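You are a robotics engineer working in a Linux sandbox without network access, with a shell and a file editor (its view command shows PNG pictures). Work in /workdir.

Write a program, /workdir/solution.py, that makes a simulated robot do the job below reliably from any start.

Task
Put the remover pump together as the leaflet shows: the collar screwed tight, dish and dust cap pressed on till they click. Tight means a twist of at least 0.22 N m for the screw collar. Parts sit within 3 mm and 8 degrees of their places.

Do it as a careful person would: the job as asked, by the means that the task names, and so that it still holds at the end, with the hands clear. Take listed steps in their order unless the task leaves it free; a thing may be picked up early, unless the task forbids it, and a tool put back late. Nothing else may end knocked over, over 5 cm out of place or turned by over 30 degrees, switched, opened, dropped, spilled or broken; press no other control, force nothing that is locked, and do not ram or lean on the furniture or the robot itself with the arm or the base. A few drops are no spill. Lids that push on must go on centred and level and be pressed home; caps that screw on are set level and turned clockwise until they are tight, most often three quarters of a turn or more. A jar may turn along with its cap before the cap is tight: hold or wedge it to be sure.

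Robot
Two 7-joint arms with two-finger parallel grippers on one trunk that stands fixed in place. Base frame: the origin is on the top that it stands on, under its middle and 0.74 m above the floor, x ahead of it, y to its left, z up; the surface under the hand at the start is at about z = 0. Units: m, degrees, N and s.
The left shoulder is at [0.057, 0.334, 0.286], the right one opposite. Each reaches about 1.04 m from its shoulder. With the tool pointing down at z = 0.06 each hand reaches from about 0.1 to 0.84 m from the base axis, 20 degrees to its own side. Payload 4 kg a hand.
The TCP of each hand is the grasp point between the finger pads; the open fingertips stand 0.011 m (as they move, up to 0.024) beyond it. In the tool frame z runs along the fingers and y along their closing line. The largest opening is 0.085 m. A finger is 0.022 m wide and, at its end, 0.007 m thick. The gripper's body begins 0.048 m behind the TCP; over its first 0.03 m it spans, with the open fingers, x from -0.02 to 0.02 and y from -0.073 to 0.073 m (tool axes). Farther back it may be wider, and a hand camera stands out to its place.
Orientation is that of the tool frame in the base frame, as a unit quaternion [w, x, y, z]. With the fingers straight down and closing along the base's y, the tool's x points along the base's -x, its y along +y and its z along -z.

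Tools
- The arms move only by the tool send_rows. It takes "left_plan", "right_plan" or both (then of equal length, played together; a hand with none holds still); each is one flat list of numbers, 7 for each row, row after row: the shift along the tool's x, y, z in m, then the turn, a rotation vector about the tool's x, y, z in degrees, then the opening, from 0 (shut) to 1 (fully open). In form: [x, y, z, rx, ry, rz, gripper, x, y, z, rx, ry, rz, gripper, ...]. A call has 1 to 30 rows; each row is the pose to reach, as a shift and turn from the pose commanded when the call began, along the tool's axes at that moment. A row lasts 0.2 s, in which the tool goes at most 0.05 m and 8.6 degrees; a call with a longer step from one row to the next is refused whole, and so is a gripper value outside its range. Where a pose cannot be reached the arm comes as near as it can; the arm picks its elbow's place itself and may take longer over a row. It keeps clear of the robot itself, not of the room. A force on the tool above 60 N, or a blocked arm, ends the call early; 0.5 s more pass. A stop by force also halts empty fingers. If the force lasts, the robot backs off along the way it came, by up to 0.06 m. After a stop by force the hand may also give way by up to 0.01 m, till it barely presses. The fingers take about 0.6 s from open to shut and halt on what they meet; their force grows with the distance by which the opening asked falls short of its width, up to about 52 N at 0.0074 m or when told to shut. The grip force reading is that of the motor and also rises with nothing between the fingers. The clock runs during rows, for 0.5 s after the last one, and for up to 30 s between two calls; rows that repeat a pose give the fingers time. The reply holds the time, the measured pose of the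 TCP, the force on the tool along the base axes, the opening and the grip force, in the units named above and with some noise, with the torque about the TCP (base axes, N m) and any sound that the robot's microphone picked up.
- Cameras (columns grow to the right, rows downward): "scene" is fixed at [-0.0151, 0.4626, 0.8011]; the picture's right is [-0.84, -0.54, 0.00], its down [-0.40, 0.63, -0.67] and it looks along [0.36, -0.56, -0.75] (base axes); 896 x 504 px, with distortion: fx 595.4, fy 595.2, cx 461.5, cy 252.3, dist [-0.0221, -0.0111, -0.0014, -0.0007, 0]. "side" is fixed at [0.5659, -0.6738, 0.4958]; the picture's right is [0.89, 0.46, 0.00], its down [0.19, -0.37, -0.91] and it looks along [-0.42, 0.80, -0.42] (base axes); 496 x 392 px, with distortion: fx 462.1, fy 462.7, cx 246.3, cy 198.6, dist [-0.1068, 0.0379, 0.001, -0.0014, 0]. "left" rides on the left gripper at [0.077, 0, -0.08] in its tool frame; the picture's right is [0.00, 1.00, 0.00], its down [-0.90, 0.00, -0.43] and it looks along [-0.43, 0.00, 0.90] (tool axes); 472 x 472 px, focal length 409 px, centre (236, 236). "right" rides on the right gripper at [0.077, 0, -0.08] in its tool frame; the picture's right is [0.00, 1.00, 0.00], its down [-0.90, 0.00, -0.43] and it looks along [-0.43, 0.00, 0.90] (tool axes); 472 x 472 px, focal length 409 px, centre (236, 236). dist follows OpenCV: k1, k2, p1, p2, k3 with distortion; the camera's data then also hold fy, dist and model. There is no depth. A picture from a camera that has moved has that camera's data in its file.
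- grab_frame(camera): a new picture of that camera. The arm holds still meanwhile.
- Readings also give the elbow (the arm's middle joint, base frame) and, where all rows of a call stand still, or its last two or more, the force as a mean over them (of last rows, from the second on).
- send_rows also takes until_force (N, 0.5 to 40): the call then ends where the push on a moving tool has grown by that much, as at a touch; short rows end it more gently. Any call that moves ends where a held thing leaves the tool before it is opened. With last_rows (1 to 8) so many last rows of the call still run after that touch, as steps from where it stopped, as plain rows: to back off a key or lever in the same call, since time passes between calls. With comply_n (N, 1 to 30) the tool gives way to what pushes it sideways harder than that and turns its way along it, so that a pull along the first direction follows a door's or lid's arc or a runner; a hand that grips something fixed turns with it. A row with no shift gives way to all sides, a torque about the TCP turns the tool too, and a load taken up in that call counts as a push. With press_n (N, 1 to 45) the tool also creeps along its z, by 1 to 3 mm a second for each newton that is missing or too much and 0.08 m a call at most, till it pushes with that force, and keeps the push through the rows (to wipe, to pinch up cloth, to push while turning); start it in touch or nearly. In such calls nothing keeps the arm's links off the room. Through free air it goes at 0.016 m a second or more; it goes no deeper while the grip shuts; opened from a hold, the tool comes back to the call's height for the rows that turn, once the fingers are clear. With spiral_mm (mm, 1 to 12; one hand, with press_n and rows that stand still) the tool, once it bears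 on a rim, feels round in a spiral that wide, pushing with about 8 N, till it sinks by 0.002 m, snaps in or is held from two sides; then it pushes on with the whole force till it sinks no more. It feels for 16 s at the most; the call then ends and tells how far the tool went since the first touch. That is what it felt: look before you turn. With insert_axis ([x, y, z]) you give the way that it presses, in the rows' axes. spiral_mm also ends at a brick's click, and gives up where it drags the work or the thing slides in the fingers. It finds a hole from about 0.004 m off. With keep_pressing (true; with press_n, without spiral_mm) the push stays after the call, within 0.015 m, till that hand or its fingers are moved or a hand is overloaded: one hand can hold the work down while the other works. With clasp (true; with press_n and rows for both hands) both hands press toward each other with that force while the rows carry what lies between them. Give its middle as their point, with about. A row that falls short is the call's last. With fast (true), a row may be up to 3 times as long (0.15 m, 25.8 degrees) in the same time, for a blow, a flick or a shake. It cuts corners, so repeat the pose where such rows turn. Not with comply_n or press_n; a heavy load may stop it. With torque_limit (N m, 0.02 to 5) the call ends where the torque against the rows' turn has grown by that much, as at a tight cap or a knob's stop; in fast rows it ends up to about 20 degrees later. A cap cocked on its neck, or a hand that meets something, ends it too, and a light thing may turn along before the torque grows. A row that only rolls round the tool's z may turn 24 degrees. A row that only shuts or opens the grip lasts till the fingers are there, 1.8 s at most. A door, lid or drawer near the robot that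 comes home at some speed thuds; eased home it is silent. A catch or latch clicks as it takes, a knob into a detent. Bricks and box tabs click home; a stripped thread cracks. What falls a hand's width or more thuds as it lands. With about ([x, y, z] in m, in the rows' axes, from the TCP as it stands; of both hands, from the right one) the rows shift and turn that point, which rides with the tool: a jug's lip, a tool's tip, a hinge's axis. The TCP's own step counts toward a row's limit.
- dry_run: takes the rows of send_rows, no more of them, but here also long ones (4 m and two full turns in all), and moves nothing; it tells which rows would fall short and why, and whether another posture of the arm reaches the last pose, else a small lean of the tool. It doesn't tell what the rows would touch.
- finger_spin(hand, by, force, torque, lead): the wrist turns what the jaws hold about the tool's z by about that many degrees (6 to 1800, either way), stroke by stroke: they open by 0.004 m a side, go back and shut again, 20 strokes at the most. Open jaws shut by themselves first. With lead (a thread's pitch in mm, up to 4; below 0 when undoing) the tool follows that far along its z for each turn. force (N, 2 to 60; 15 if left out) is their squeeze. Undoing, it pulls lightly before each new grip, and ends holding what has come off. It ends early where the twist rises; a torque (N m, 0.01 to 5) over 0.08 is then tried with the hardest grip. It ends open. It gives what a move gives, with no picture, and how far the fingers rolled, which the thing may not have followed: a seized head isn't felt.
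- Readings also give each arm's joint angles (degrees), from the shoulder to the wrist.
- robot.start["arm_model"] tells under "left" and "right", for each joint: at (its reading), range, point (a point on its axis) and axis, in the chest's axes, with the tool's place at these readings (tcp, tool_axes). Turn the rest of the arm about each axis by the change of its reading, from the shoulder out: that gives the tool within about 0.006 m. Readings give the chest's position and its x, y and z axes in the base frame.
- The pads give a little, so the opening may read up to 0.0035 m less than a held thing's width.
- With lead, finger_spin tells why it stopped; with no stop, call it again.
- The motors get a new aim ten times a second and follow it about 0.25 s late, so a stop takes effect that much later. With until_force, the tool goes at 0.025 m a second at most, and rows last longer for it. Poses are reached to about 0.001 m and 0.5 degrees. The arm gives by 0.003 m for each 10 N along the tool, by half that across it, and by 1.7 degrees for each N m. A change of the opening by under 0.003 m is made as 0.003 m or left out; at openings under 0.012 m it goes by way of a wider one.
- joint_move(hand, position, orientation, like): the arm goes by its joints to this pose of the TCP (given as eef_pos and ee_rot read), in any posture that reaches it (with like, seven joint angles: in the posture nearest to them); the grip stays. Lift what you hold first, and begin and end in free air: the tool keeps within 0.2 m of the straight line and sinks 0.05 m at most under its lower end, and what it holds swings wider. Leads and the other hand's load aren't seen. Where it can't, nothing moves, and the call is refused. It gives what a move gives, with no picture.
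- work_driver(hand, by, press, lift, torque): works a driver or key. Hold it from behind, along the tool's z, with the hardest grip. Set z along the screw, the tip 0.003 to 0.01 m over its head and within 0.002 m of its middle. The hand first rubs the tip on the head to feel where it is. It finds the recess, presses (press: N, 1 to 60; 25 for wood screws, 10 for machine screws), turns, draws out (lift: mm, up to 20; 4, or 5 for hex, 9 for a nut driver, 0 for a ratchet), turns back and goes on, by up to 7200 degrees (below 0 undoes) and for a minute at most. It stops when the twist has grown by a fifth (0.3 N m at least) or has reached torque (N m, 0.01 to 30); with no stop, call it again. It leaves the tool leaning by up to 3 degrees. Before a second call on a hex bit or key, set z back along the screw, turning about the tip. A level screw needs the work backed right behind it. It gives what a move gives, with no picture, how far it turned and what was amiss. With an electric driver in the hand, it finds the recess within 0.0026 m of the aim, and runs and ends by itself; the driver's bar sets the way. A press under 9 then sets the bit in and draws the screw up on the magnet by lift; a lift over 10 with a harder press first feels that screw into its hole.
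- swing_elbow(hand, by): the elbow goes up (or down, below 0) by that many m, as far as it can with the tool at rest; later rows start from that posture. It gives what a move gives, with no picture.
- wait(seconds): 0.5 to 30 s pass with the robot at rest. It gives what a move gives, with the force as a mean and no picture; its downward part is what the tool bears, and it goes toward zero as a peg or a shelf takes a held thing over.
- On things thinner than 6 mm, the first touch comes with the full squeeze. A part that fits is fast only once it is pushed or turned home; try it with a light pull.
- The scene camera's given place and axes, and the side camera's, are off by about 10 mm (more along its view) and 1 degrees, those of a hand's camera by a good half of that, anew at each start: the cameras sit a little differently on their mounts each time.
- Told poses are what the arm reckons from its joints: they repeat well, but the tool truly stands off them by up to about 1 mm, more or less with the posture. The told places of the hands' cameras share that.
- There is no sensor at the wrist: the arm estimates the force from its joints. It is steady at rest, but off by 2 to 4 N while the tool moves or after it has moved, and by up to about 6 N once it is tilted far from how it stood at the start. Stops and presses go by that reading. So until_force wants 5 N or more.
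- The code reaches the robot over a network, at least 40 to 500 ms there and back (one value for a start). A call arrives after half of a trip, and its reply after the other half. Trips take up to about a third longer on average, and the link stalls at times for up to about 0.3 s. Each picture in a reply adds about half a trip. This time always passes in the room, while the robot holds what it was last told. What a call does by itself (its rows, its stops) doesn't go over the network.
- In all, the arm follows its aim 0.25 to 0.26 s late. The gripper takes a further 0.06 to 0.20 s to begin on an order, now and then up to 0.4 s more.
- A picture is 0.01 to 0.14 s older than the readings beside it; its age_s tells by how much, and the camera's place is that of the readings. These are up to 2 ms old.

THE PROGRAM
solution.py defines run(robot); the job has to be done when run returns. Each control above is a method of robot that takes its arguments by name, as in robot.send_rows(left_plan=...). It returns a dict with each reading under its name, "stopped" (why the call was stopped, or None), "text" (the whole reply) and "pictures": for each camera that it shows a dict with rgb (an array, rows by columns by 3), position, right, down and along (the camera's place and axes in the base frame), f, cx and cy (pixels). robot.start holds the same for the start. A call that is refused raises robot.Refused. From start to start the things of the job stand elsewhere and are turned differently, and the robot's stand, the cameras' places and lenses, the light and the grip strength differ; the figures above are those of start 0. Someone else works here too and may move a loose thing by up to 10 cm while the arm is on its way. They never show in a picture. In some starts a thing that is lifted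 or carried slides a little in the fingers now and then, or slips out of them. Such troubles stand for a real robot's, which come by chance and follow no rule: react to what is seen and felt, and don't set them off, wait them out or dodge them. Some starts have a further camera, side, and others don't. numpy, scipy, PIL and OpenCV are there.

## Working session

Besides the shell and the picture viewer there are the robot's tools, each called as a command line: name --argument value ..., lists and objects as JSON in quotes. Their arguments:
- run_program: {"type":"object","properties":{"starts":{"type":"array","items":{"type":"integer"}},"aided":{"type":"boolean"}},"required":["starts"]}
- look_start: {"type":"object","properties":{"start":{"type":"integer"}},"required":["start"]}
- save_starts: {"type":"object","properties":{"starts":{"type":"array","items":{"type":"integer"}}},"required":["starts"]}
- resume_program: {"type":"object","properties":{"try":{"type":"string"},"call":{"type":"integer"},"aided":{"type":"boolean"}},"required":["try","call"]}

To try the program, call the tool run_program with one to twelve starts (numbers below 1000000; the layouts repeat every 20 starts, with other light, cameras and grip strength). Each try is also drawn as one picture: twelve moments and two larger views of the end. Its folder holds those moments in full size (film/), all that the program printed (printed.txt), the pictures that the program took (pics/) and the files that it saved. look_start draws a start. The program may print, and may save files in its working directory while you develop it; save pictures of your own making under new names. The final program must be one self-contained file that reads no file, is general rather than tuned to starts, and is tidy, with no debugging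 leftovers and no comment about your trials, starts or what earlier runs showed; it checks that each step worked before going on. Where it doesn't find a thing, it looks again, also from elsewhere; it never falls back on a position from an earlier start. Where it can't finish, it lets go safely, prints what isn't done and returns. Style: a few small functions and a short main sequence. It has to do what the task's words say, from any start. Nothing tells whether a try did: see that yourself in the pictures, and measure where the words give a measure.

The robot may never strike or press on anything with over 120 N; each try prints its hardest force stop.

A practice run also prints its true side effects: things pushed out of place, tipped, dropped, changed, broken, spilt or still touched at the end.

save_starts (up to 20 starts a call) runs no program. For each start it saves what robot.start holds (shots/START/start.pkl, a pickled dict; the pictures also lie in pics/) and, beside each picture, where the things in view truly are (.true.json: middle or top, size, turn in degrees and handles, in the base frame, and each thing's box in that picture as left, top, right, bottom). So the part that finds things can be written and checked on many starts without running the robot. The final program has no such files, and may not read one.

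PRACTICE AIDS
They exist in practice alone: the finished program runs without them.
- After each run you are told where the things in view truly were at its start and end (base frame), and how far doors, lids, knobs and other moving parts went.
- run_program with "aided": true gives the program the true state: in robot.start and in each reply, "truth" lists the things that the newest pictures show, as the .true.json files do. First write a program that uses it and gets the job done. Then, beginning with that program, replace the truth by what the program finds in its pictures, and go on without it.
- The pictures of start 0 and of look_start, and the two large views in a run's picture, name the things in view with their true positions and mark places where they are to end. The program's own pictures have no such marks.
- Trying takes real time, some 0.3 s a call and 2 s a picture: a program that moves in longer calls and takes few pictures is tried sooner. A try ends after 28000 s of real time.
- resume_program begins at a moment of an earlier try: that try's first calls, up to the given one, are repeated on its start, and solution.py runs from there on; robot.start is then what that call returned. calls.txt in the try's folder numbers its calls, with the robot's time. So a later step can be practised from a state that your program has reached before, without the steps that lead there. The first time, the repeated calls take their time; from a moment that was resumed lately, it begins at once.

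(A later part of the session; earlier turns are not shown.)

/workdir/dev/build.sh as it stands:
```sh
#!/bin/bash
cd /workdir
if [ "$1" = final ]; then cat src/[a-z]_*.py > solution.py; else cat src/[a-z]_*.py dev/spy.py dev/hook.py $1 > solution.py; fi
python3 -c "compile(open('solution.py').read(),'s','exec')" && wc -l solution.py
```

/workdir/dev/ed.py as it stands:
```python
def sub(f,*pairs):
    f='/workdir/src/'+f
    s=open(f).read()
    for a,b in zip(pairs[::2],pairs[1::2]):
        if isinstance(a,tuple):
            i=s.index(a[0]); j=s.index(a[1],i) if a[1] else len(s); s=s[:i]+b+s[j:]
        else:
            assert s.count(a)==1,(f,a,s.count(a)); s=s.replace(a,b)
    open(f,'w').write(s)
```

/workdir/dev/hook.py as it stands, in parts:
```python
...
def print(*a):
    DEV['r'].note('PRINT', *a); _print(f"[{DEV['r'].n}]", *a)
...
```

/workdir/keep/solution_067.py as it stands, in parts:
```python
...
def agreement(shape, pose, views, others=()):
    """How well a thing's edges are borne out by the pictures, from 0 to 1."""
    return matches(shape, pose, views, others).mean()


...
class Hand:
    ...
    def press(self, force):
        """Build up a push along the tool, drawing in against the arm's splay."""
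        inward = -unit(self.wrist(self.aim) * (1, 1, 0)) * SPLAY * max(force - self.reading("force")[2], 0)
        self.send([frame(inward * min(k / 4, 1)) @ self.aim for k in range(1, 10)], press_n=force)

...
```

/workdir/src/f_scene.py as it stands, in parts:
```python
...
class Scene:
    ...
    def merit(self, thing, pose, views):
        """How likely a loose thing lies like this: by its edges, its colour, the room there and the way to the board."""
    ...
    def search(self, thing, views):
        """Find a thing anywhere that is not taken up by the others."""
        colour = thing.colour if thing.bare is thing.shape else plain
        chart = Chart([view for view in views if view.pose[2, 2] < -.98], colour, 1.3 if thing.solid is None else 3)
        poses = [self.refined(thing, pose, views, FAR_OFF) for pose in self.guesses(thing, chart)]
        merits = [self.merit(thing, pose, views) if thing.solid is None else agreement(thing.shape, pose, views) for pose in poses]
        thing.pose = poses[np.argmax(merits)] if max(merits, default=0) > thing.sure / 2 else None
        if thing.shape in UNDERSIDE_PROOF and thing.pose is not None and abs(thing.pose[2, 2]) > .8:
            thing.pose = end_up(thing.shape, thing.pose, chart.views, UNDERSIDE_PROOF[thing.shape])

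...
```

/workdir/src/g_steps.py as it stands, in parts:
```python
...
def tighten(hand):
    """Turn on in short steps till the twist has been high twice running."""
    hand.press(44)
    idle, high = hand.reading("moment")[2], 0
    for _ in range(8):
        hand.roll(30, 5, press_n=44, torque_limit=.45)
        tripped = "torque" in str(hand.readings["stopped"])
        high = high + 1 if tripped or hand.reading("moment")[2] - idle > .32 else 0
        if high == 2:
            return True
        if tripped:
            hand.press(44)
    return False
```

run_program --starts '[380,381,382,383,384,385,386,387,388,389]'

```text
start 380: the program ran to its end; ended at 779 s after 379 calls; force stops 0; side effects: none; picture: runs/067_start380/film.png
truly, at the start (base frame, m): neck seal middle [0.236, 0.081, 0.02], turned -83.0 degrees; pump barrel middle [0.25, 0.212, 0.019], turned 69.0 degrees; coil spring middle [0.274, -0.05, 0.024], turned 60.0 degrees; pump plunger middle [0.226, 0.16, 0.026], turned -83.0 degrees; screw collar middle [0.381, 0.103, 0.021], turned 92.0 degrees; pump dish middle [0.256, 0.0, 0.018], turned 13.0 degrees; dust cap middle [0.309, -0.107, 0.03], turned 167.0 degrees; pump bottle middle [0.326, 0.001, 0.051], turned -83.0 degrees; remover pump leaflet middle [0.538, 0.005, 0.133], turned -82.0 degrees; wrapping paper pack middle [0.522, 0.458, 0.016], turned -80.0 degrees; small work board middle [0.286, -0.004, 0.037], turned -83.0 degrees
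truly, at the end (base frame, m): neck seal middle [0.331, -0.004, 0.09], turned -90.0 degrees; pump barrel middle [0.331, -0.004, 0.06], turned -170.0 degrees; coil spring middle [0.33, -0.004, 0.08], turned 49.0 degrees; pump plunger middle [0.331, -0.004, 0.11], turned -132.0 degrees; screw collar middle [0.331, -0.004, 0.092], turned 78.0 degrees; pump dish middle [0.331, -0.004, 0.125], turned 9.0 degrees; dust cap middle [0.331, -0.004, 0.117], turned 169.0 degrees; purple shorts middle [0.204, 0.539, 0.038], its own corners (two of the hem, then the upper outer ends) [[0.199, 0.493, 0.005], [0.328, 0.518, 0.005], [0.313, 0.621, 0.01], [0.163, 0.628, 0.006]], the middle of its top edge [0.277, 0.568, 0.005], 18% lying open; washing tub middle [0.224, 0.548, 0.043], turned 7.0 degrees; hand towel middle [0.379, -0.893, 0.15], its own corners [[0.28, -1.124, 0.142], [0.288, -1.122, 0.148], [0.293, -1.124, 0.154], [0.284, -1.107, 0.16]], 26% lying open; wrapping paper pack middle [0.522, 0.458, 0.016], turned -80.0 degrees
Trouble with the plunger: it slipped out of the fingers
Trouble with the plunger: it lay awkwardly, and was moved clear
Trouble with the plunger: it lay awkwardly, and was moved clear
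Trouble with the plunger: it lay awkwardly, and was moved clear
The pump is assembled.

start 381: the program ran to its end; ended at 529 s after 296 calls; force stops 0; side effects: none; picture: runs/067_start381/film.png
truly, at the start (base frame, m): neck seal middle [0.243, 0.163, 0.02], turned -84.0 degrees; pump barrel middle [0.405, 0.122, 0.015], turned 47.0 degrees; coil spring middle [0.297, 0.127, 0.024], turned -141.0 degrees; pump plunger middle [0.27, 0.345, 0.016], turned 125.0 degrees; screw collar middle [0.412, -0.034, 0.02], turned -146.0 degrees; pump dish middle [0.259, -0.016, 0.018], turned -84.0 degrees; dust cap middle [0.328, -0.04, 0.03], turned -23.0 degrees; remover pump leaflet middle [0.56, 0.106, 0.133], turned -84.0 degrees; pump bottle middle [0.332, 0.082, 0.051], turned -84.0 degrees; ribbon reel middle [0.619, -0.21, 0.015], turned 6.0 degrees; small work board middle [0.292, 0.078, 0.037], turned -84.0 degrees; ribbon reel middle [0.592, -0.343, 0.015], turned 6.0 degrees; wrapping paper pack middle [0.536, 0.535, 0.016], turned -81.0 degrees
truly, at the end (base frame, m): neck seal middle [0.331, 0.097, 0.09], turned -99.0 degrees; pump barrel middle [0.331, 0.097, 0.06], turned 178.0 degrees; coil spring middle [0.332, 0.096, 0.08], turned 26.0 degrees; pump plunger middle [0.331, 0.097, 0.11], turned 109.0 degrees; screw collar middle [0.331, 0.096, 0.092], turned -171.0 degrees; pump dish middle [0.331, 0.097, 0.125], turned -82.0 degrees; dust cap middle [0.331, 0.096, 0.117], turned -24.0 degrees; hand towel middle [0.37, -0.814, 0.15], its own corners [[0.267, -1.042, 0.142], [0.275, -1.04, 0.148], [0.28, -1.043, 0.154], [0.271, -1.025, 0.16]], 26% lying open; purple shorts middle [0.219, 0.622, 0.038], its own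 corners (two of the hem, then the upper outer ends) [[0.214, 0.575, 0.005], [0.343, 0.598, 0.005], [0.33, 0.702, 0.01], [0.18, 0.712, 0.006]], the middle of its top edge [0.292, 0.65, 0.005], 18% lying open; washing tub middle [0.239, 0.63, 0.043], turned 6.0 degrees; wrapping paper pack middle [0.536, 0.535, 0.016], turned -81.0 degrees
The pump is assembled.

start 382: the program ran to its end; ended at 621 s after 311 calls; force stops 0; side effects: none; picture: runs/067_start382/film.png
truly, at the start (base frame, m): neck seal middle [0.277, 0.102, 0.02], turned -90.0 degrees; pump barrel middle [0.439, 0.015, 0.011], turned -146.0 degrees; coil spring middle [0.304, 0.158, 0.024], turned -167.0 degrees; pump plunger middle [0.299, 0.236, 0.026], turned -6.0 degrees; screw collar middle [0.433, 0.137, 0.015], turned -6.0 degrees; pump dish middle [0.276, -0.078, 0.018], turned -90.0 degrees; dust cap middle [0.333, -0.159, 0.03], turned 48.0 degrees; wrapping paper pack middle [0.605, 0.444, 0.016], turned -87.0 degrees; pump bottle middle [0.358, 0.012, 0.051], turned -90.0 degrees; remover pump leaflet middle [0.579, 0.006, 0.133], turned -91.0 degrees; small work board middle [0.318, 0.012, 0.037], turned -90.0 degrees; purple shorts middle [0.298, 0.561, 0.038], its own corners (two of the hem, then the upper outer ends) [[0.288, 0.515, 0.005], [0.418, 0.525, 0.005], [0.416, 0.629, 0.01], [0.267, 0.654, 0.006]], the middle of its top edge [0.374, 0.581, 0.005], 18% lying open; washing tub middle [0.319, 0.567, 0.043], turned 0.0 degrees
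truly, at the end (base frame, m): neck seal middle [0.361, 0.022, 0.09], turned -101.0 degrees; pump barrel middle [0.361, 0.021, 0.06], turned -167.0 degrees; coil spring middle [0.362, 0.022, 0.08], turned 178.0 degrees; pump plunger middle [0.361, 0.021, 0.11], turned -22.0 degrees; screw collar middle [0.361, 0.021, 0.092], turned -22.0 degrees; pump dish middle [0.361, 0.021, 0.125], turned -87.0 degrees; dust cap middle [0.361, 0.021, 0.117], turned 48.0 degrees; purple shorts middle [0.298, 0.561, 0.038], its own corners (two of the hem, then the upper outer ends) [[0.288, 0.515, 0.005], [0.418, 0.525, 0.005], [0.416, 0.629, 0.01], [0.267, 0.654, 0.006]], the middle of its top edge [0.374, 0.581, 0.005], 18% lying open; washing tub middle [0.319, 0.567, 0.043], turned 0.0 degrees; hand towel middle [0.309, -0.883, 0.15], its own corners [[0.184, -1.1, 0.142], [0.193, -1.099, 0.148], [0.197, -1.102, 0.154], [0.19, -1.084, 0.16]], 26% lying open
Trouble with the barrel: something is in the way
The pump is assembled.

start 383: the program ran to its end; ended at 544 s after 333 calls; force stops 0; side effects: none; picture: runs/067_start383/film.png
truly, at the start (base frame, m): neck seal middle [0.257, 0.152, 0.02], turned -84.0 degrees; pump barrel middle [0.402, -0.085, 0.021], turned 14.0 degrees; coil spring middle [0.277, 0.112, 0.024], turned 43.0 degrees; pump plunger middle [0.378, 0.326, 0.016], turned 50.0 degrees; screw collar middle [0.433, -0.017, 0.015], turned 54.0 degrees; pump dish middle [0.286, 0.007, 0.018], turned -111.0 degrees; dust cap middle [0.31, -0.064, 0.03], turned -70.0 degrees; pump bottle middle [0.346, 0.071, 0.051], turned -84.0 degrees; remover pump leaflet middle [0.569, 0.071, 0.133], turned -83.0 degrees; small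 work board middle [0.306, 0.067, 0.037], turned -84.0 degrees
truly, at the end (base frame, m): neck seal middle [0.356, 0.074, 0.09], turned -90.0 degrees; pump barrel middle [0.356, 0.074, 0.06], turned -144.0 degrees; coil spring middle [0.355, 0.074, 0.08], turned 43.0 degrees; screw collar middle [0.356, 0.074, 0.092], turned 40.0 degrees; pump dish middle [0.356, 0.074, 0.125], turned -107.0 degrees; dust cap middle [0.356, 0.074, 0.117], turned -70.0 degrees; hand towel middle [0.387, -0.824, 0.15], its own corners [[0.285, -1.053, 0.142], [0.294, -1.051, 0.148], [0.299, -1.054, 0.154], [0.289, -1.036, 0.16]], 26% lying open; purple shorts middle [0.231, 0.61, 0.038], its own corners (two of the hem, then the upper outer ends) [[0.226, 0.564, 0.005], [0.355, 0.587, 0.005], [0.341, 0.691, 0.01], [0.191, 0.7, 0.006]], the middle of its top edge [0.304, 0.639, 0.005], 18% lying open; washing tub middle [0.251, 0.619, 0.043], turned 6.0 degrees; wrapping paper pack middle [0.548, 0.525, 0.016], turned -81.0 degrees
Trouble with the cap: it is not where it was
The pump is assembled.

start 384: the program ran to its end; ended at 624 s after 334 calls; force stops 1, the hardest at 73 N; side effects: none; picture: runs/067_start384/film.png
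truly, at the start (base frame, m): neck seal middle [0.284, 0.041, 0.02], turned -92.0 degrees; pump barrel middle [0.377, -0.207, 0.021], turned -24.0 degrees; coil spring middle [0.431, -0.006, 0.014], turned -41.0 degrees; pump plunger middle [0.287, -0.168, 0.026], turned -94.0 degrees; screw collar middle [0.366, 0.085, 0.025], turned 101.0 degrees; pump dish middle [0.29, -0.041, 0.018], turned 64.0 degrees; dust cap middle [0.446, -0.097, 0.02], turned 161.0 degrees; remover pump leaflet middle [0.591, -0.058, 0.133], turned -92.0 degrees; pump bottle middle [0.361, -0.052, 0.051], turned -92.0 degrees; ribbon reel middle [0.607, -0.379, 0.015], turned -2.0 degrees; small work board middle [0.321, -0.05, 0.037], turned -92.0 degrees; wrapping paper pack middle [0.624, 0.371, 0.016], turned -89.0 degrees; ribbon reel middle [0.563, -0.508, 0.015], turned -2.0 degrees; purple shorts middle [0.322, 0.498, 0.038], its own corners (two of the hem, then the upper outer ends) [[0.31, 0.453, 0.005], [0.441, 0.459, 0.005], [0.442, 0.563, 0.01], [0.295, 0.593, 0.006]], the middle of its top edge [0.398, 0.517, 0.005], 18% lying open
truly, at the end (base frame, m): neck seal middle [0.365, -0.053, 0.09], turned 138.0 degrees; pump barrel middle [0.365, -0.053, 0.06], turned 92.0 degrees; coil spring middle [0.365, -0.054, 0.08], turned 166.0 degrees; pump plunger middle [0.366, -0.053, 0.11], turned 136.0 degrees; screw collar middle [0.365, -0.053, 0.092], turned -35.0 degrees; pump dish middle [0.365, -0.053, 0.125], turned 54.0 degrees; dust cap middle [0.365, -0.053, 0.117], turned 161.0 degrees; purple shorts middle [0.322, 0.498, 0.038], its own corners (two of the hem, then the upper outer ends) [[0.31, 0.453, 0.005], [0.441, 0.459, 0.005], [0.442, 0.563, 0.01],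 [0.295, 0.593, 0.006]], the middle of its top edge [0.398, 0.517, 0.005], 18% lying open; washing tub middle [0.343, 0.504, 0.043], turned -2.0 degrees; hand towel middle [0.28, -0.944, 0.15], its own corners [[0.147, -1.157, 0.142], [0.155, -1.156, 0.148], [0.16, -1.159, 0.154], [0.153, -1.141, 0.16]], 26% lying open; ribbon reel middle [0.563, -0.508, 0.015], turned -2.0 degrees
Trouble with the dish: it is not where it was
The pump is assembled.

start 385: the program ran to its end; ended at 466 s after 292 calls; force stops 0; side effects: none; picture: runs/067_start385/film.png
truly, at the start (base frame, m): neck seal middle [0.202, 0.08, 0.02], turned -93.0 degrees; pump barrel middle [0.249, 0.175, 0.024], turned -105.0 degrees; coil spring middle [0.354, 0.07, 0.014], turned 99.0 degrees; pump plunger middle [0.325, 0.248, 0.016], turned 72.0 degrees; screw collar middle [0.217, -0.107, 0.025], turned 51.0 degrees; pump dish middle [0.186, -0.202, 0.018], turned -70.0 degrees; dust cap middle [0.259, -0.209, 0.03], turned 148.0 degrees; ribbon reel middle [0.513, -0.349, 0.015], turned -3.0 degrees; remover pump leaflet middle [0.494, 0.001, 0.133], turned -95.0 degrees; pump bottle middle [0.277, -0.015, 0.051], turned -93.0 degrees; ribbon reel middle [0.466, -0.476, 0.015], turned -3.0 degrees; small work board middle [0.237, -0.012, 0.037], turned -93.0 degrees
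truly, at the end (base frame, m): neck seal middle [0.282, -0.022, 0.09], turned -98.0 degrees; pump barrel middle [0.282, -0.021, 0.06], turned -174.0 degrees; pump plunger middle [0.282, -0.021, 0.11], turned 64.0 degrees; screw collar middle [0.282, -0.021, 0.092], turned 33.0 degrees; pump dish middle [0.282, -0.021, 0.125], turned -69.0 degrees; dust cap middle [0.282, -0.021, 0.117], turned 149.0 degrees; purple shorts middle [0.253, 0.536, 0.038], its own corners (two of the hem, then the upper outer ends) [[0.24, 0.492, 0.005], [0.371, 0.493, 0.005], [0.374, 0.598, 0.01], [0.228, 0.631, 0.006]], the middle of its top edge [0.329, 0.552, 0.005], 18% lying open; washing tub middle [0.274, 0.541, 0.043], turned -3.0 degrees; hand towel middle [0.171, -0.905, 0.15], its own corners [[0.033, -1.114, 0.142], [0.041, -1.113, 0.148], [0.046, -1.116, 0.154], [0.04, -1.098, 0.16]], 26% lying open; ribbon reel middle [0.466, -0.476, 0.015], turned -3.0 degrees
The pump is assembled.

start 386: the program ran to its end; ended at 527 s after 309 calls; force stops 0; side effects: none; picture: runs/067_start386/film.png
truly, at the start (base frame, m): neck seal middle [0.214, 0.128, 0.02], turned -97.0 degrees; pump barrel middle [0.379, 0.064, 0.011], turned -111.0 degrees; coil spring middle [0.347, 0.029, 0.006], turned -97.0 degrees; pump plunger middle [0.24, 0.246, 0.026], turned 104.0 degrees; screw collar middle [0.375, 0.139, 0.015], turned -138.0 degrees; pump dish middle [0.19, -0.05, 0.018], turned -97.0 degrees; dust cap middle [0.215, -0.173, 0.03], turned -118.0 degrees; remover pump leaflet middle [0.51, 0.002, 0.133], turned -97.0 degrees; pump bottle middle [0.282, 0.029, 0.051], turned -97.0 degrees; ribbon reel middle [0.497, -0.319, 0.015], turned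 -7.0 degrees; wrapping paper pack middle [0.582, 0.426, 0.016], turned -94.0 degrees; small work board middle [0.243, 0.034, 0.037], turned -97.0 degrees; ribbon reel middle [0.441, -0.443, 0.015], turned -7.0 degrees
truly, at the end (base frame, m): neck seal middle [0.283, 0.038, 0.09], turned -100.0 degrees; pump barrel middle [0.284, 0.037, 0.06], turned -170.0 degrees; pump plunger middle [0.284, 0.037, 0.11], turned 128.0 degrees; screw collar middle [0.284, 0.037, 0.092], turned -153.0 degrees; pump dish middle [0.284, 0.037, 0.125], turned -96.0 degrees; dust cap middle [0.284, 0.037, 0.117], turned -118.0 degrees; purple shorts middle [0.293, 0.581, 0.038], its own corners (two of the hem, then the upper outer ends) [[0.277, 0.537, 0.005], [0.408, 0.53, 0.005], [0.419, 0.634, 0.01], [0.275, 0.677, 0.006]], the middle of its top edge [0.371, 0.592, 0.005], 18% lying open; washing tub middle [0.315, 0.585, 0.043], turned -7.0 degrees; hand towel middle [0.12, -0.852, 0.15], its own corners [[-0.032, -1.052, 0.142], [-0.023, -1.052, 0.148], [-0.019, -1.055, 0.154], [-0.024, -1.036, 0.16]], 26% lying open; ribbon reel middle [0.441, -0.443, 0.015], turned -7.0 degrees
The pump is assembled.

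start 387: the program ran to its end; ended at 587 s after 329 calls; force stops 0; side effects: none; picture: runs/067_start387/film.png
truly, at the start (base frame, m): neck seal middle [0.232, 0.141, 0.02], turned -89.0 degrees; pump barrel middle [0.394, 0.228, 0.015], turned 60.0 degrees; coil spring middle [0.356, 0.136, 0.024], turned -123.0 degrees; pump plunger middle [0.235, 0.079, 0.026], turned 78.0 degrees; screw collar middle [0.353, -0.029, 0.025], turned 39.0 degrees; pump dish middle [0.24, 0.025, 0.018], turned 29.0 degrees; dust cap middle [0.271, -0.163, 0.03], turned -104.0 degrees; remover pump leaflet middle [0.543, 0.055, 0.133], turned -89.0 degrees; pump bottle middle [0.313, 0.052, 0.051], turned -89.0 degrees; small work board middle [0.273, 0.051, 0.037], turned -89.0 degrees; ribbon reel middle [0.572, -0.265, 0.015], turned 1.0 degrees; wrapping paper pack middle [0.558, 0.485, 0.016], turned -86.0 degrees
truly, at the end (base frame, m): neck seal middle [0.315, 0.062, 0.09], turned -89.0 degrees; pump barrel middle [0.315, 0.062, 0.06], turned -129.0 degrees; coil spring middle [0.315, 0.061, 0.08], turned -120.0 degrees; pump plunger middle [0.315, 0.062, 0.11], turned 68.0 degrees; screw collar middle [0.315, 0.061, 0.092], turned 25.0 degrees; pump dish middle [0.315, 0.062, 0.125], turned 24.0 degrees; dust cap middle [0.315, 0.061, 0.117], turned -104.0 degrees; hand towel middle [0.269, -0.843, 0.15], its own corners [[0.145, -1.062, 0.142], [0.154, -1.06, 0.148], [0.159, -1.063, 0.154], [0.151, -1.045, 0.16]], 26% lying open; purple shorts middle [0.251, 0.6, 0.038], its own corners (two of the hem, then the upper outer ends) [[0.241, 0.554, 0.005], [0.371, 0.565, 0.005], [0.368, 0.669, 0.01], [0.22, 0.693, 0.006]], the middle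 of its top edge [0.326, 0.621, 0.005], 18% lying open; washing tub middle [0.272, 0.606, 0.043], turned 1.0 degrees; wrapping paper pack middle [0.558, 0.485, 0.016], turned -86.0 degrees
Trouble with the seal: it slipped out of the fingers
The pump is assembled.

start 388: the program ran to its end; ended at 562 s after 331 calls; force stops 0; side effects: none; picture: runs/067_start388/film.png
truly, at the start (base frame, m): neck seal middle [0.197, 0.15, 0.02], turned -96.0 degrees; pump barrel middle [0.278, 0.266, 0.02], turned -69.0 degrees; coil spring middle [0.281, 0.197, 0.024], turned 40.0 degrees; pump plunger middle [0.226, 0.315, 0.006], turned -174.0 degrees; screw collar middle [0.249, -0.015, 0.025], turned 171.0 degrees; pump dish middle [0.212, -0.195, 0.008], turned 2.0 degrees; dust cap middle [0.201, -0.082, 0.03], turned -118.0 degrees; remover pump leaflet middle [0.457, 0.016, 0.133], turned -99.0 degrees; wrapping paper pack middle [0.563, 0.452, 0.016], turned -93.0 degrees; pump bottle middle [0.267, 0.052, 0.051], turned -96.0 degrees; purple shorts middle [0.272, 0.603, 0.038], its own corners (two of the hem, then the upper outer ends) [[0.256, 0.56, 0.005], [0.387, 0.554, 0.005], [0.397, 0.658, 0.01], [0.252, 0.7, 0.006]], the middle of its top edge [0.349, 0.615, 0.005], 18% lying open; small work board middle [0.227, 0.056, 0.037], turned -96.0 degrees; washing tub middle [0.293, 0.608, 0.043], turned -6.0 degrees; ribbon reel middle [0.485, -0.294, 0.015], turned -6.0 degrees
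truly, at the end (base frame, m): neck seal middle [0.274, 0.05, 0.09], turned -97.0 degrees; pump barrel middle [0.274, 0.051, 0.06], turned -20.0 degrees; coil spring middle [0.273, 0.051, 0.08], turned 46.0 degrees; pump plunger middle [0.274, 0.05, 0.11], turned 114.0 degrees; screw collar middle [0.274, 0.05, 0.092], turned 155.0 degrees; pump dish middle [0.274, 0.05, 0.125], turned -1.0 degrees; dust cap middle [0.274, 0.05, 0.117], turned -119.0 degrees; purple shorts middle [0.272, 0.603, 0.038], its own corners (two of the hem, then the upper outer ends) [[0.256, 0.56, 0.005], [0.387, 0.554, 0.005], [0.397, 0.658, 0.01], [0.252, 0.7, 0.006]], the middle of its top edge [0.349, 0.615, 0.005], 18% lying open; washing tub middle [0.293, 0.608, 0.043], turned -6.0 degrees; hand towel middle [0.114, -0.831, 0.15], its own corners [[-0.035, -1.033, 0.142], [-0.026, -1.032, 0.148], [-0.022, -1.036, 0.154], [-0.027, -1.017, 0.16]], 26% lying open; ribbon reel middle [0.431, -0.419, 0.015], turned -6.0 degrees; wrapping paper pack middle [0.563, 0.452, 0.016], turned -93.0 degrees
The pump is assembled.

start 389: the program ran to its end; ended at 583 s after 312 calls; force stops 1, the hardest at 65 N; side effects: none; picture: runs/067_start389/film.png
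truly, at the start (base frame, m): neck seal middle [0.233, 0.039, 0.02], turned -89.0 degrees; pump barrel middle [0.343, 0.126, 0.021], turned 3.0 degrees; coil spring middle [0.401, -0.022, 0.014], turned -75.0 degrees; pump plunger middle [0.262, 0.211, 0.016], turned 55.0 degrees; screw collar middle [0.395, -0.164, 0.015], turned -141.0 degrees; pump dish middle [0.272, -0.296, 0.012], turned -110.0 degrees; dust cap middle [0.252, -0.18, 0.03], turned 146.0 degrees; remover pump leaflet middle [0.544, -0.048, 0.133], turned -89.0 degrees; pump bottle middle [0.314, -0.05, 0.051], turned -89.0 degrees; ribbon reel middle [0.573, -0.367, 0.015], turned 1.0 degrees; ribbon reel middle [0.534, -0.498, 0.015], turned 1.0 degrees; small work board middle [0.274, -0.05, 0.037], turned -89.0 degrees
truly, at the end (base frame, m): neck seal middle [0.32, -0.048, 0.09], turned -89.0 degrees; pump barrel middle [0.321, -0.048, 0.06], turned 178.0 degrees; coil spring middle [0.32, -0.048, 0.08], turned -84.0 degrees; pump plunger middle [0.321, -0.048, 0.11], turned 53.0 degrees; screw collar middle [0.321, -0.047, 0.092], turned -153.0 degrees; pump dish middle [0.321, -0.048, 0.125], turned -109.0 degrees; dust cap middle [0.321, -0.047, 0.117], turned 144.0 degrees; purple shorts middle [0.253, 0.498, 0.038], its own corners (two of the hem, then the upper outer ends) [[0.243, 0.453, 0.005], [0.374, 0.463, 0.005], [0.371, 0.567, 0.01], [0.222, 0.591, 0.006]], the middle of its top edge [0.329, 0.519, 0.005], 18% lying open; washing tub middle [0.274, 0.505, 0.043], turned 1.0 degrees; hand towel middle [0.268, -0.945, 0.15], its own corners [[0.144, -1.163, 0.142], [0.153, -1.162, 0.148], [0.157, -1.165, 0.154], [0.15, -1.146, 0.16]], 26% lying open; ribbon reel middle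 [0.534, -0.498, 0.015], turned 1.0 degrees
The pump is assembled.
```

```bash
cd /workdir && cmp solution.py keep/solution_067.py; awk '{d=$2-p; p=$2; if ($1>=185 && $1<=262) printf "%s:%s:%.1f ", $1, substr($4,1,4), d}' runs/067_start384/calls.txt; echo; cat runs/067_start384/printed.txt | cut -c1-200 | head; grep -E "torque_limit|press_n': 44" runs/060_start364/trace.txt | cut -c1-150
```

```text
185:send:1.8 186:send:2.5 187:send:7.3 188:send:1.3 189:send:1.4 190:send:2.4 191:send:0.9 192:send:4.5 193:grab:0.3 194:send:1.3 195:send:1.9 196:send:2.6 197:send:7.2 198:send:1.4 199:send:1.4 200:send:2.3 201:send:1.0 202:send:4.5 203:grab:0.3 204:send:1.2 205:send:1.8 206:send:2.6 207:send:7.2 208:send:1.4 209:send:1.3 210:send:2.2 211:send:1.0 212:send:4.4 213:grab:0.3 214:send:1.3 215:send:1.9 216:send:2.6 217:send:7.2 218:send:1.4 219:send:1.4 220:send:2.1 221:send:1.0 222:send:4.6 223:grab:0.3 224:send:1.2 225:send:2.0 226:send:2.6 227:send:2.1 228:send:2.3 229:send:2.1 230:send:1.3 231:send:2.6 232:send:3.3 233:send:3.5 234:send:3.3 235:send:1.4 236:send:1.4 237:send:1.3 238:send:1.4 239:send:2.0 240:send:0.9 241:send:4.0 242:grab:0.2 243:send:1.3 244:send:2.0 245:send:2.5 246:send:1.1 247:send:2.6 248:send:1.1 249:send:1.8 250:send:1.1 251:send:1.0 252:grab:0.2 253:send:1.4 254:grab:0.2 255:dry_:1.3 256:send:4.8 257:send:2.8 258:grab:0.2 259:send:4.6 260:grab:0.2 261:send:1.7 262:send:5.1 
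Trouble with the dish: it is not where it was
The pump is assembled.
210 l t=360.2 p=[370.5 -54.0 120.7] F=[-3.8 0.3 43.1] M=[0.58 0.43 0.24] w=41.6/39.9 {'press_n': 44}  q=[91 62 83 94 -62 82 -39]
211 l t=362.2 p=[371.3 -53.9 120.3] F=[-4.4 0.5 44.1] M=[0.37 0.05 0.11] w=41.3/39.5 {'press_n': 44 'torque_limit': 0.45}  q=[90 58 77 94 -58 77 -12]
212 l t=364.2 p=[371.6 -54.3 120.0] F=[-4.3 2.1 43.4] M=[0.08 0.17 0.03] w=41.3/39.6 {'press_n': 44 'torque_limit': 0.45}  q=[89 53 71 94 -54 72 14]
213 l t=366.6 p=[371.8 -55.1 119.7] F=[-4.6 2.0 42.7] M=[0.03 -0.02 0.12] w=41.3/39.4 {'press_n': 44 'torque_limit': 0.45}  q=[86 49 63 94 -48 67 40]
214 l t=368.6 p=[372.0 -55.4 119.4] F=[-4.4 2.0 43.0] M=[-0.09 0.25 0.05] w=41.3/39.9 {'press_n': 44 'torque_limit': 0.45}  q=[82 45 55 93 -42 63 66]
215 l t=371.0 p=[372.0 -55.5 119.3] F=[-4.6 -0.4 43.3] M=[0.52 0.2 0.23] w=41.3/39.1 {'press_n': 44 'torque_limit': 0.45}  q=[78 42 46 93 -35 59 90]
216 l t=372.3 p=[371.5 -54.9 119.5] F=[-2.0 0.0 3.6] M=[0.2 -0.08 0.32] w=41.3/39.6 {'press_n': 44 'torque_limit': 0.45} ['stopped in row 3 (left hand
217 l t=374.6 p=[372.0 -55.2 119.2] F=[-8.0 4.8 43.5] M=[0.64 0.24 0.32] w=41.3/39.6 {'press_n': 44}  q=[76 41 43 93 -33 58 95]
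218 l t=375.6 p=[371.8 -55.2 119.5] F=[-1.8 1.2 2.8] M=[0.02 -0.17 0.12] w=41.3/39.5 {'press_n': 44 'torque_limit': 0.45} ['stopped in row 2 (left han
```

```bash
cd /workdir && cat > solution.py <<'E'
def run(robot):
    s=robot.start
    print({k:v for k,v in s.items() if ('moment' in k or 'force' in k or 'pos' in k or 'width' in k) and 'chest' not in k or k=='stopped'})
E
```

```text
(no output)
```

resume_program --try "067_start384" --call 230

```text
start 384: the program ran to its end; ended at 430 s after 0 calls; force stops 1, the hardest at 73 N; side effects: rp collar is still touched; picture: runs/068_start384/film.png
truly, at the start (base frame, m): neck seal middle [0.284, 0.041, 0.02], turned -92.0 degrees; pump barrel middle [0.377, -0.207, 0.021], turned -24.0 degrees; coil spring middle [0.431, -0.006, 0.014], turned -41.0 degrees; pump plunger middle [0.287, -0.168, 0.026], turned -94.0 degrees; screw collar middle [0.366, 0.085, 0.025], turned 101.0 degrees; pump dish middle [0.29, -0.041, 0.018], turned 64.0 degrees; dust cap middle [0.446, -0.097, 0.02], turned 161.0 degrees; remover pump leaflet middle [0.591, -0.058, 0.133], turned -92.0 degrees; pump bottle middle [0.361, -0.052, 0.051], turned -92.0 degrees; ribbon reel middle [0.607, -0.379, 0.015], turned -2.0 degrees; small work board middle [0.321, -0.05, 0.037], turned -92.0 degrees; wrapping paper pack middle [0.624, 0.371, 0.016], turned -89.0 degrees; ribbon reel middle [0.563, -0.508, 0.015], turned -2.0 degrees; purple shorts middle [0.322, 0.498, 0.038], its own corners (two of the hem, then the upper outer ends) [[0.31, 0.453, 0.005], [0.441, 0.459, 0.005], [0.442, 0.563, 0.01], [0.295, 0.593, 0.006]], the middle of its top edge [0.398, 0.517, 0.005], 18% lying open
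truly, at the end (base frame, m): neck seal middle [0.362, -0.048, 0.09], turned -109.0 degrees; pump barrel middle [0.362, -0.048, 0.061], turned -153.0 degrees; coil spring middle [0.363, -0.048, 0.08], turned -80.0 degrees; pump plunger middle [0.363, -0.048, 0.11], turned -111.0 degrees; screw collar middle [0.362, -0.049, 0.092], turned 87.0 degrees; pump dish middle [0.29, -0.042, 0.018], turned 64.0 degrees; dust cap middle [0.446, -0.097, 0.02], turned 161.0 degrees; pump bottle middle [0.362, -0.049, 0.051], turned -107.0 degrees; small work board middle [0.322, -0.051, 0.037], turned -92.0 degrees; remover pump leaflet middle [0.591, -0.058, 0.133], turned -92.0 degrees; hand towel middle [0.28, -0.944, 0.15], its own corners [[0.147, -1.157, 0.142], [0.155, -1.156, 0.148], [0.16, -1.159, 0.154], [0.153, -1.141, 0.16]], 26% lying open; ribbon reel middle [0.607, -0.379, 0.015], turned -2.0 degrees; ribbon reel middle [0.563, -0.508, 0.015], turned -2.0 degrees
{'stopped': 'stopped in row 3 (left hand): the force on the tool passed its limit at 73 N (the readings are from after the stop); the commanded pose is now the measured one', 'left_eef_pos': [0.3619, -0.0475, 0.1205], 'left_force': [-2.2, 0.5, 0.6], 'left_moment': [-0.01, -0.07, -0.05], 'left_grip_width': 0.0417, 'left_grip_force': 40.7, 'right_eef_pos': [0.3003, -0.6192, 0.3391], 'right_force': [-0.1, 0.1, -0.5], 'right_moment': [-0.27, -0.17, -0.08], 'right_grip_width': 0.0402, 'right_grip_force': 0.0}
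```

resume_program --try "067_start384" --call 233

```text
start 384: the program ran to its end; ended at 439 s after 0 calls; force stops 1, the hardest at 73 N; side effects: rp collar is still touched; picture: runs/069_start384/film.png
truly, at the start (base frame, m): neck seal middle [0.284, 0.041, 0.02], turned -92.0 degrees; pump barrel middle [0.377, -0.207, 0.021], turned -24.0 degrees; coil spring middle [0.431, -0.006, 0.014], turned -41.0 degrees; pump plunger middle [0.287, -0.168, 0.026], turned -94.0 degrees; screw collar middle [0.366, 0.085, 0.025], turned 101.0 degrees; pump dish middle [0.29, -0.041, 0.018], turned 64.0 degrees; dust cap middle [0.446, -0.097, 0.02], turned 161.0 degrees; remover pump leaflet middle [0.591, -0.058, 0.133], turned -92.0 degrees; pump bottle middle [0.361, -0.052, 0.051], turned -92.0 degrees; ribbon reel middle [0.607, -0.379, 0.015], turned -2.0 degrees; small work board middle [0.321, -0.05, 0.037], turned -92.0 degrees; wrapping paper pack middle [0.624, 0.371, 0.016], turned -89.0 degrees; ribbon reel middle [0.563, -0.508, 0.015], turned -2.0 degrees; purple shorts middle [0.322, 0.498, 0.038], its own corners (two of the hem, then the upper outer ends) [[0.31, 0.453, 0.005], [0.441, 0.459, 0.005], [0.442, 0.563, 0.01], [0.295, 0.593, 0.006]], the middle of its top edge [0.398, 0.517, 0.005], 18% lying open
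truly, at the end (base frame, m): pump plunger middle [0.358, -0.057, 0.11], turned 165.0 degrees; screw collar middle [0.358, -0.057, 0.092], turned -3.0 degrees; pump dish middle [0.29, -0.042, 0.018], turned 64.0 degrees; dust cap middle [0.446, -0.097, 0.02], turned 161.0 degrees; pump bottle middle [0.357, -0.057, 0.051], turned 170.0 degrees; small work board middle [0.322, -0.051, 0.037], turned -92.0 degrees; remover pump leaflet middle [0.591, -0.058, 0.133], turned -92.0 degrees; hand towel middle [0.28, -0.944, 0.15], its own corners [[0.147, -1.157, 0.142], [0.155, -1.156, 0.148], [0.16, -1.159, 0.154], [0.153, -1.141, 0.16]], 26% lying open; ribbon reel middle [0.607, -0.379, 0.015], turned -2.0 degrees; ribbon reel middle [0.563, -0.508, 0.015], turned -2.0 degrees
{'stopped': None, 'left_eef_pos': [0.359, -0.0565, 0.1205], 'left_force': [-13.4, 0.2, 46.1], 'left_moment': [0.41, 0.8, 0.23], 'left_grip_width': 0.0417, 'left_grip_force': 40.7, 'right_eef_pos': [0.3002, -0.6192, 0.3393], 'right_force': [-0.1, 0.0, -0.5], 'right_moment': [-0.28, -0.15, -0.08], 'right_grip_width': 0.0402, 'right_grip_force': 0.0}
```

resume_program --try "067_start384" --call 248

```text
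start 384: the program ran to its end; ended at 465 s after 0 calls; force stops 1, the hardest at 73 N; side effects: rp collar is still touched; picture: runs/070_start384/film.png
truly, at the start (base frame, m): neck seal middle [0.284, 0.041, 0.02], turned -92.0 degrees; pump barrel middle [0.377, -0.207, 0.021], turned -24.0 degrees; coil spring middle [0.431, -0.006, 0.014], turned -41.0 degrees; pump plunger middle [0.287, -0.168, 0.026], turned -94.0 degrees; screw collar middle [0.366, 0.085, 0.025], turned 101.0 degrees; pump dish middle [0.29, -0.041, 0.018], turned 64.0 degrees; dust cap middle [0.446, -0.097, 0.02], turned 161.0 degrees; remover pump leaflet middle [0.591, -0.058, 0.133], turned -92.0 degrees; pump bottle middle [0.361, -0.052, 0.051], turned -92.0 degrees; ribbon reel middle [0.607, -0.379, 0.015], turned -2.0 degrees; small work board middle [0.321, -0.05, 0.037], turned -92.0 degrees; wrapping paper pack middle [0.624, 0.371, 0.016], turned -89.0 degrees; ribbon reel middle [0.563, -0.508, 0.015], turned -2.0 degrees; purple shorts middle [0.322, 0.498, 0.038], its own corners (two of the hem, then the upper outer ends) [[0.31, 0.453, 0.005], [0.441, 0.459, 0.005], [0.442, 0.563, 0.01], [0.295, 0.593, 0.006]], the middle of its top edge [0.398, 0.517, 0.005], 18% lying open
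truly, at the end (base frame, m): pump plunger middle [0.365, -0.053, 0.11], turned 134.0 degrees; screw collar middle [0.365, -0.052, 0.092], turned -35.0 degrees; pump dish middle [0.291, -0.042, 0.018], turned 64.0 degrees; dust cap middle [0.446, -0.097, 0.02], turned 161.0 degrees; pump bottle middle [0.365, -0.052, 0.051], turned 140.0 degrees; small work board middle [0.322, -0.051, 0.037], turned -92.0 degrees; remover pump leaflet middle [0.591, -0.058, 0.133], turned -92.0 degrees; hand towel middle [0.28, -0.944, 0.15], its own corners [[0.147, -1.157, 0.142], [0.155, -1.156, 0.148], [0.16, -1.159, 0.154], [0.153, -1.141, 0.16]], 26% lying open; ribbon reel middle [0.607, -0.379, 0.015], turned -2.0 degrees; ribbon reel middle [0.563, -0.508, 0.015], turned -2.0 degrees
{'stopped': 'stopped in row 2 (left hand): the torque grew by the amount asked; the commanded pose is now the measured one', 'left_eef_pos': [0.3644, -0.052, 0.1204], 'left_force': [-0.7, 1.1, 1.9], 'left_moment': [-0.01, -0.07, -0.01], 'left_grip_width': 0.0413, 'left_grip_force': 38.5, 'right_eef_pos': [0.3003, -0.6192, 0.3391], 'right_force': [0.0, -0.1, -0.2], 'right_moment': [-0.1, -0.16, -0.05], 'right_grip_width': 0.0402, 'right_grip_force': 0.0}
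```

```bash
cd /workdir && cp keep/solution_067.py solution.py && wc -l solution.py
```

```text
1373 solution.py
```

```bash
cd /workdir && python3 - <<'E'
exec(open('/workdir/dev/ed.py').read())
sub('g_steps.py','''        if tripped:
            hand.press(44)
''','''        if hand.readings["stopped"]:
            hand.press(44)
''')
sub('f_scene.py','''        merits = [self.merit(thing, pose, views) if thing.solid is None else agreement(thing.shape, pose, views) for pose in poses]
''','''        merits = [self.merit(thing, pose, views) if thing.solid is None else agreement(thing.shape, pose, views)
                  for pose in poses]
''')
E
dev/build.sh final && diff solution.py keep/solution_067.py; cp solution.py keep/solution_071.py; cp -r src keep/src_071
```

```text
1374 solution.py
781,782c781
<         merits = [self.merit(thing, pose, views) if thing.solid is None else agreement(thing.shape, pose, views)
<                   for pose in poses]
---
>         merits = [self.merit(thing, pose, views) if thing.solid is None else agreement(thing.shape, pose, views) for pose in poses]
1285c1284
<         if hand.readings["stopped"]:
---
>         if tripped:
```

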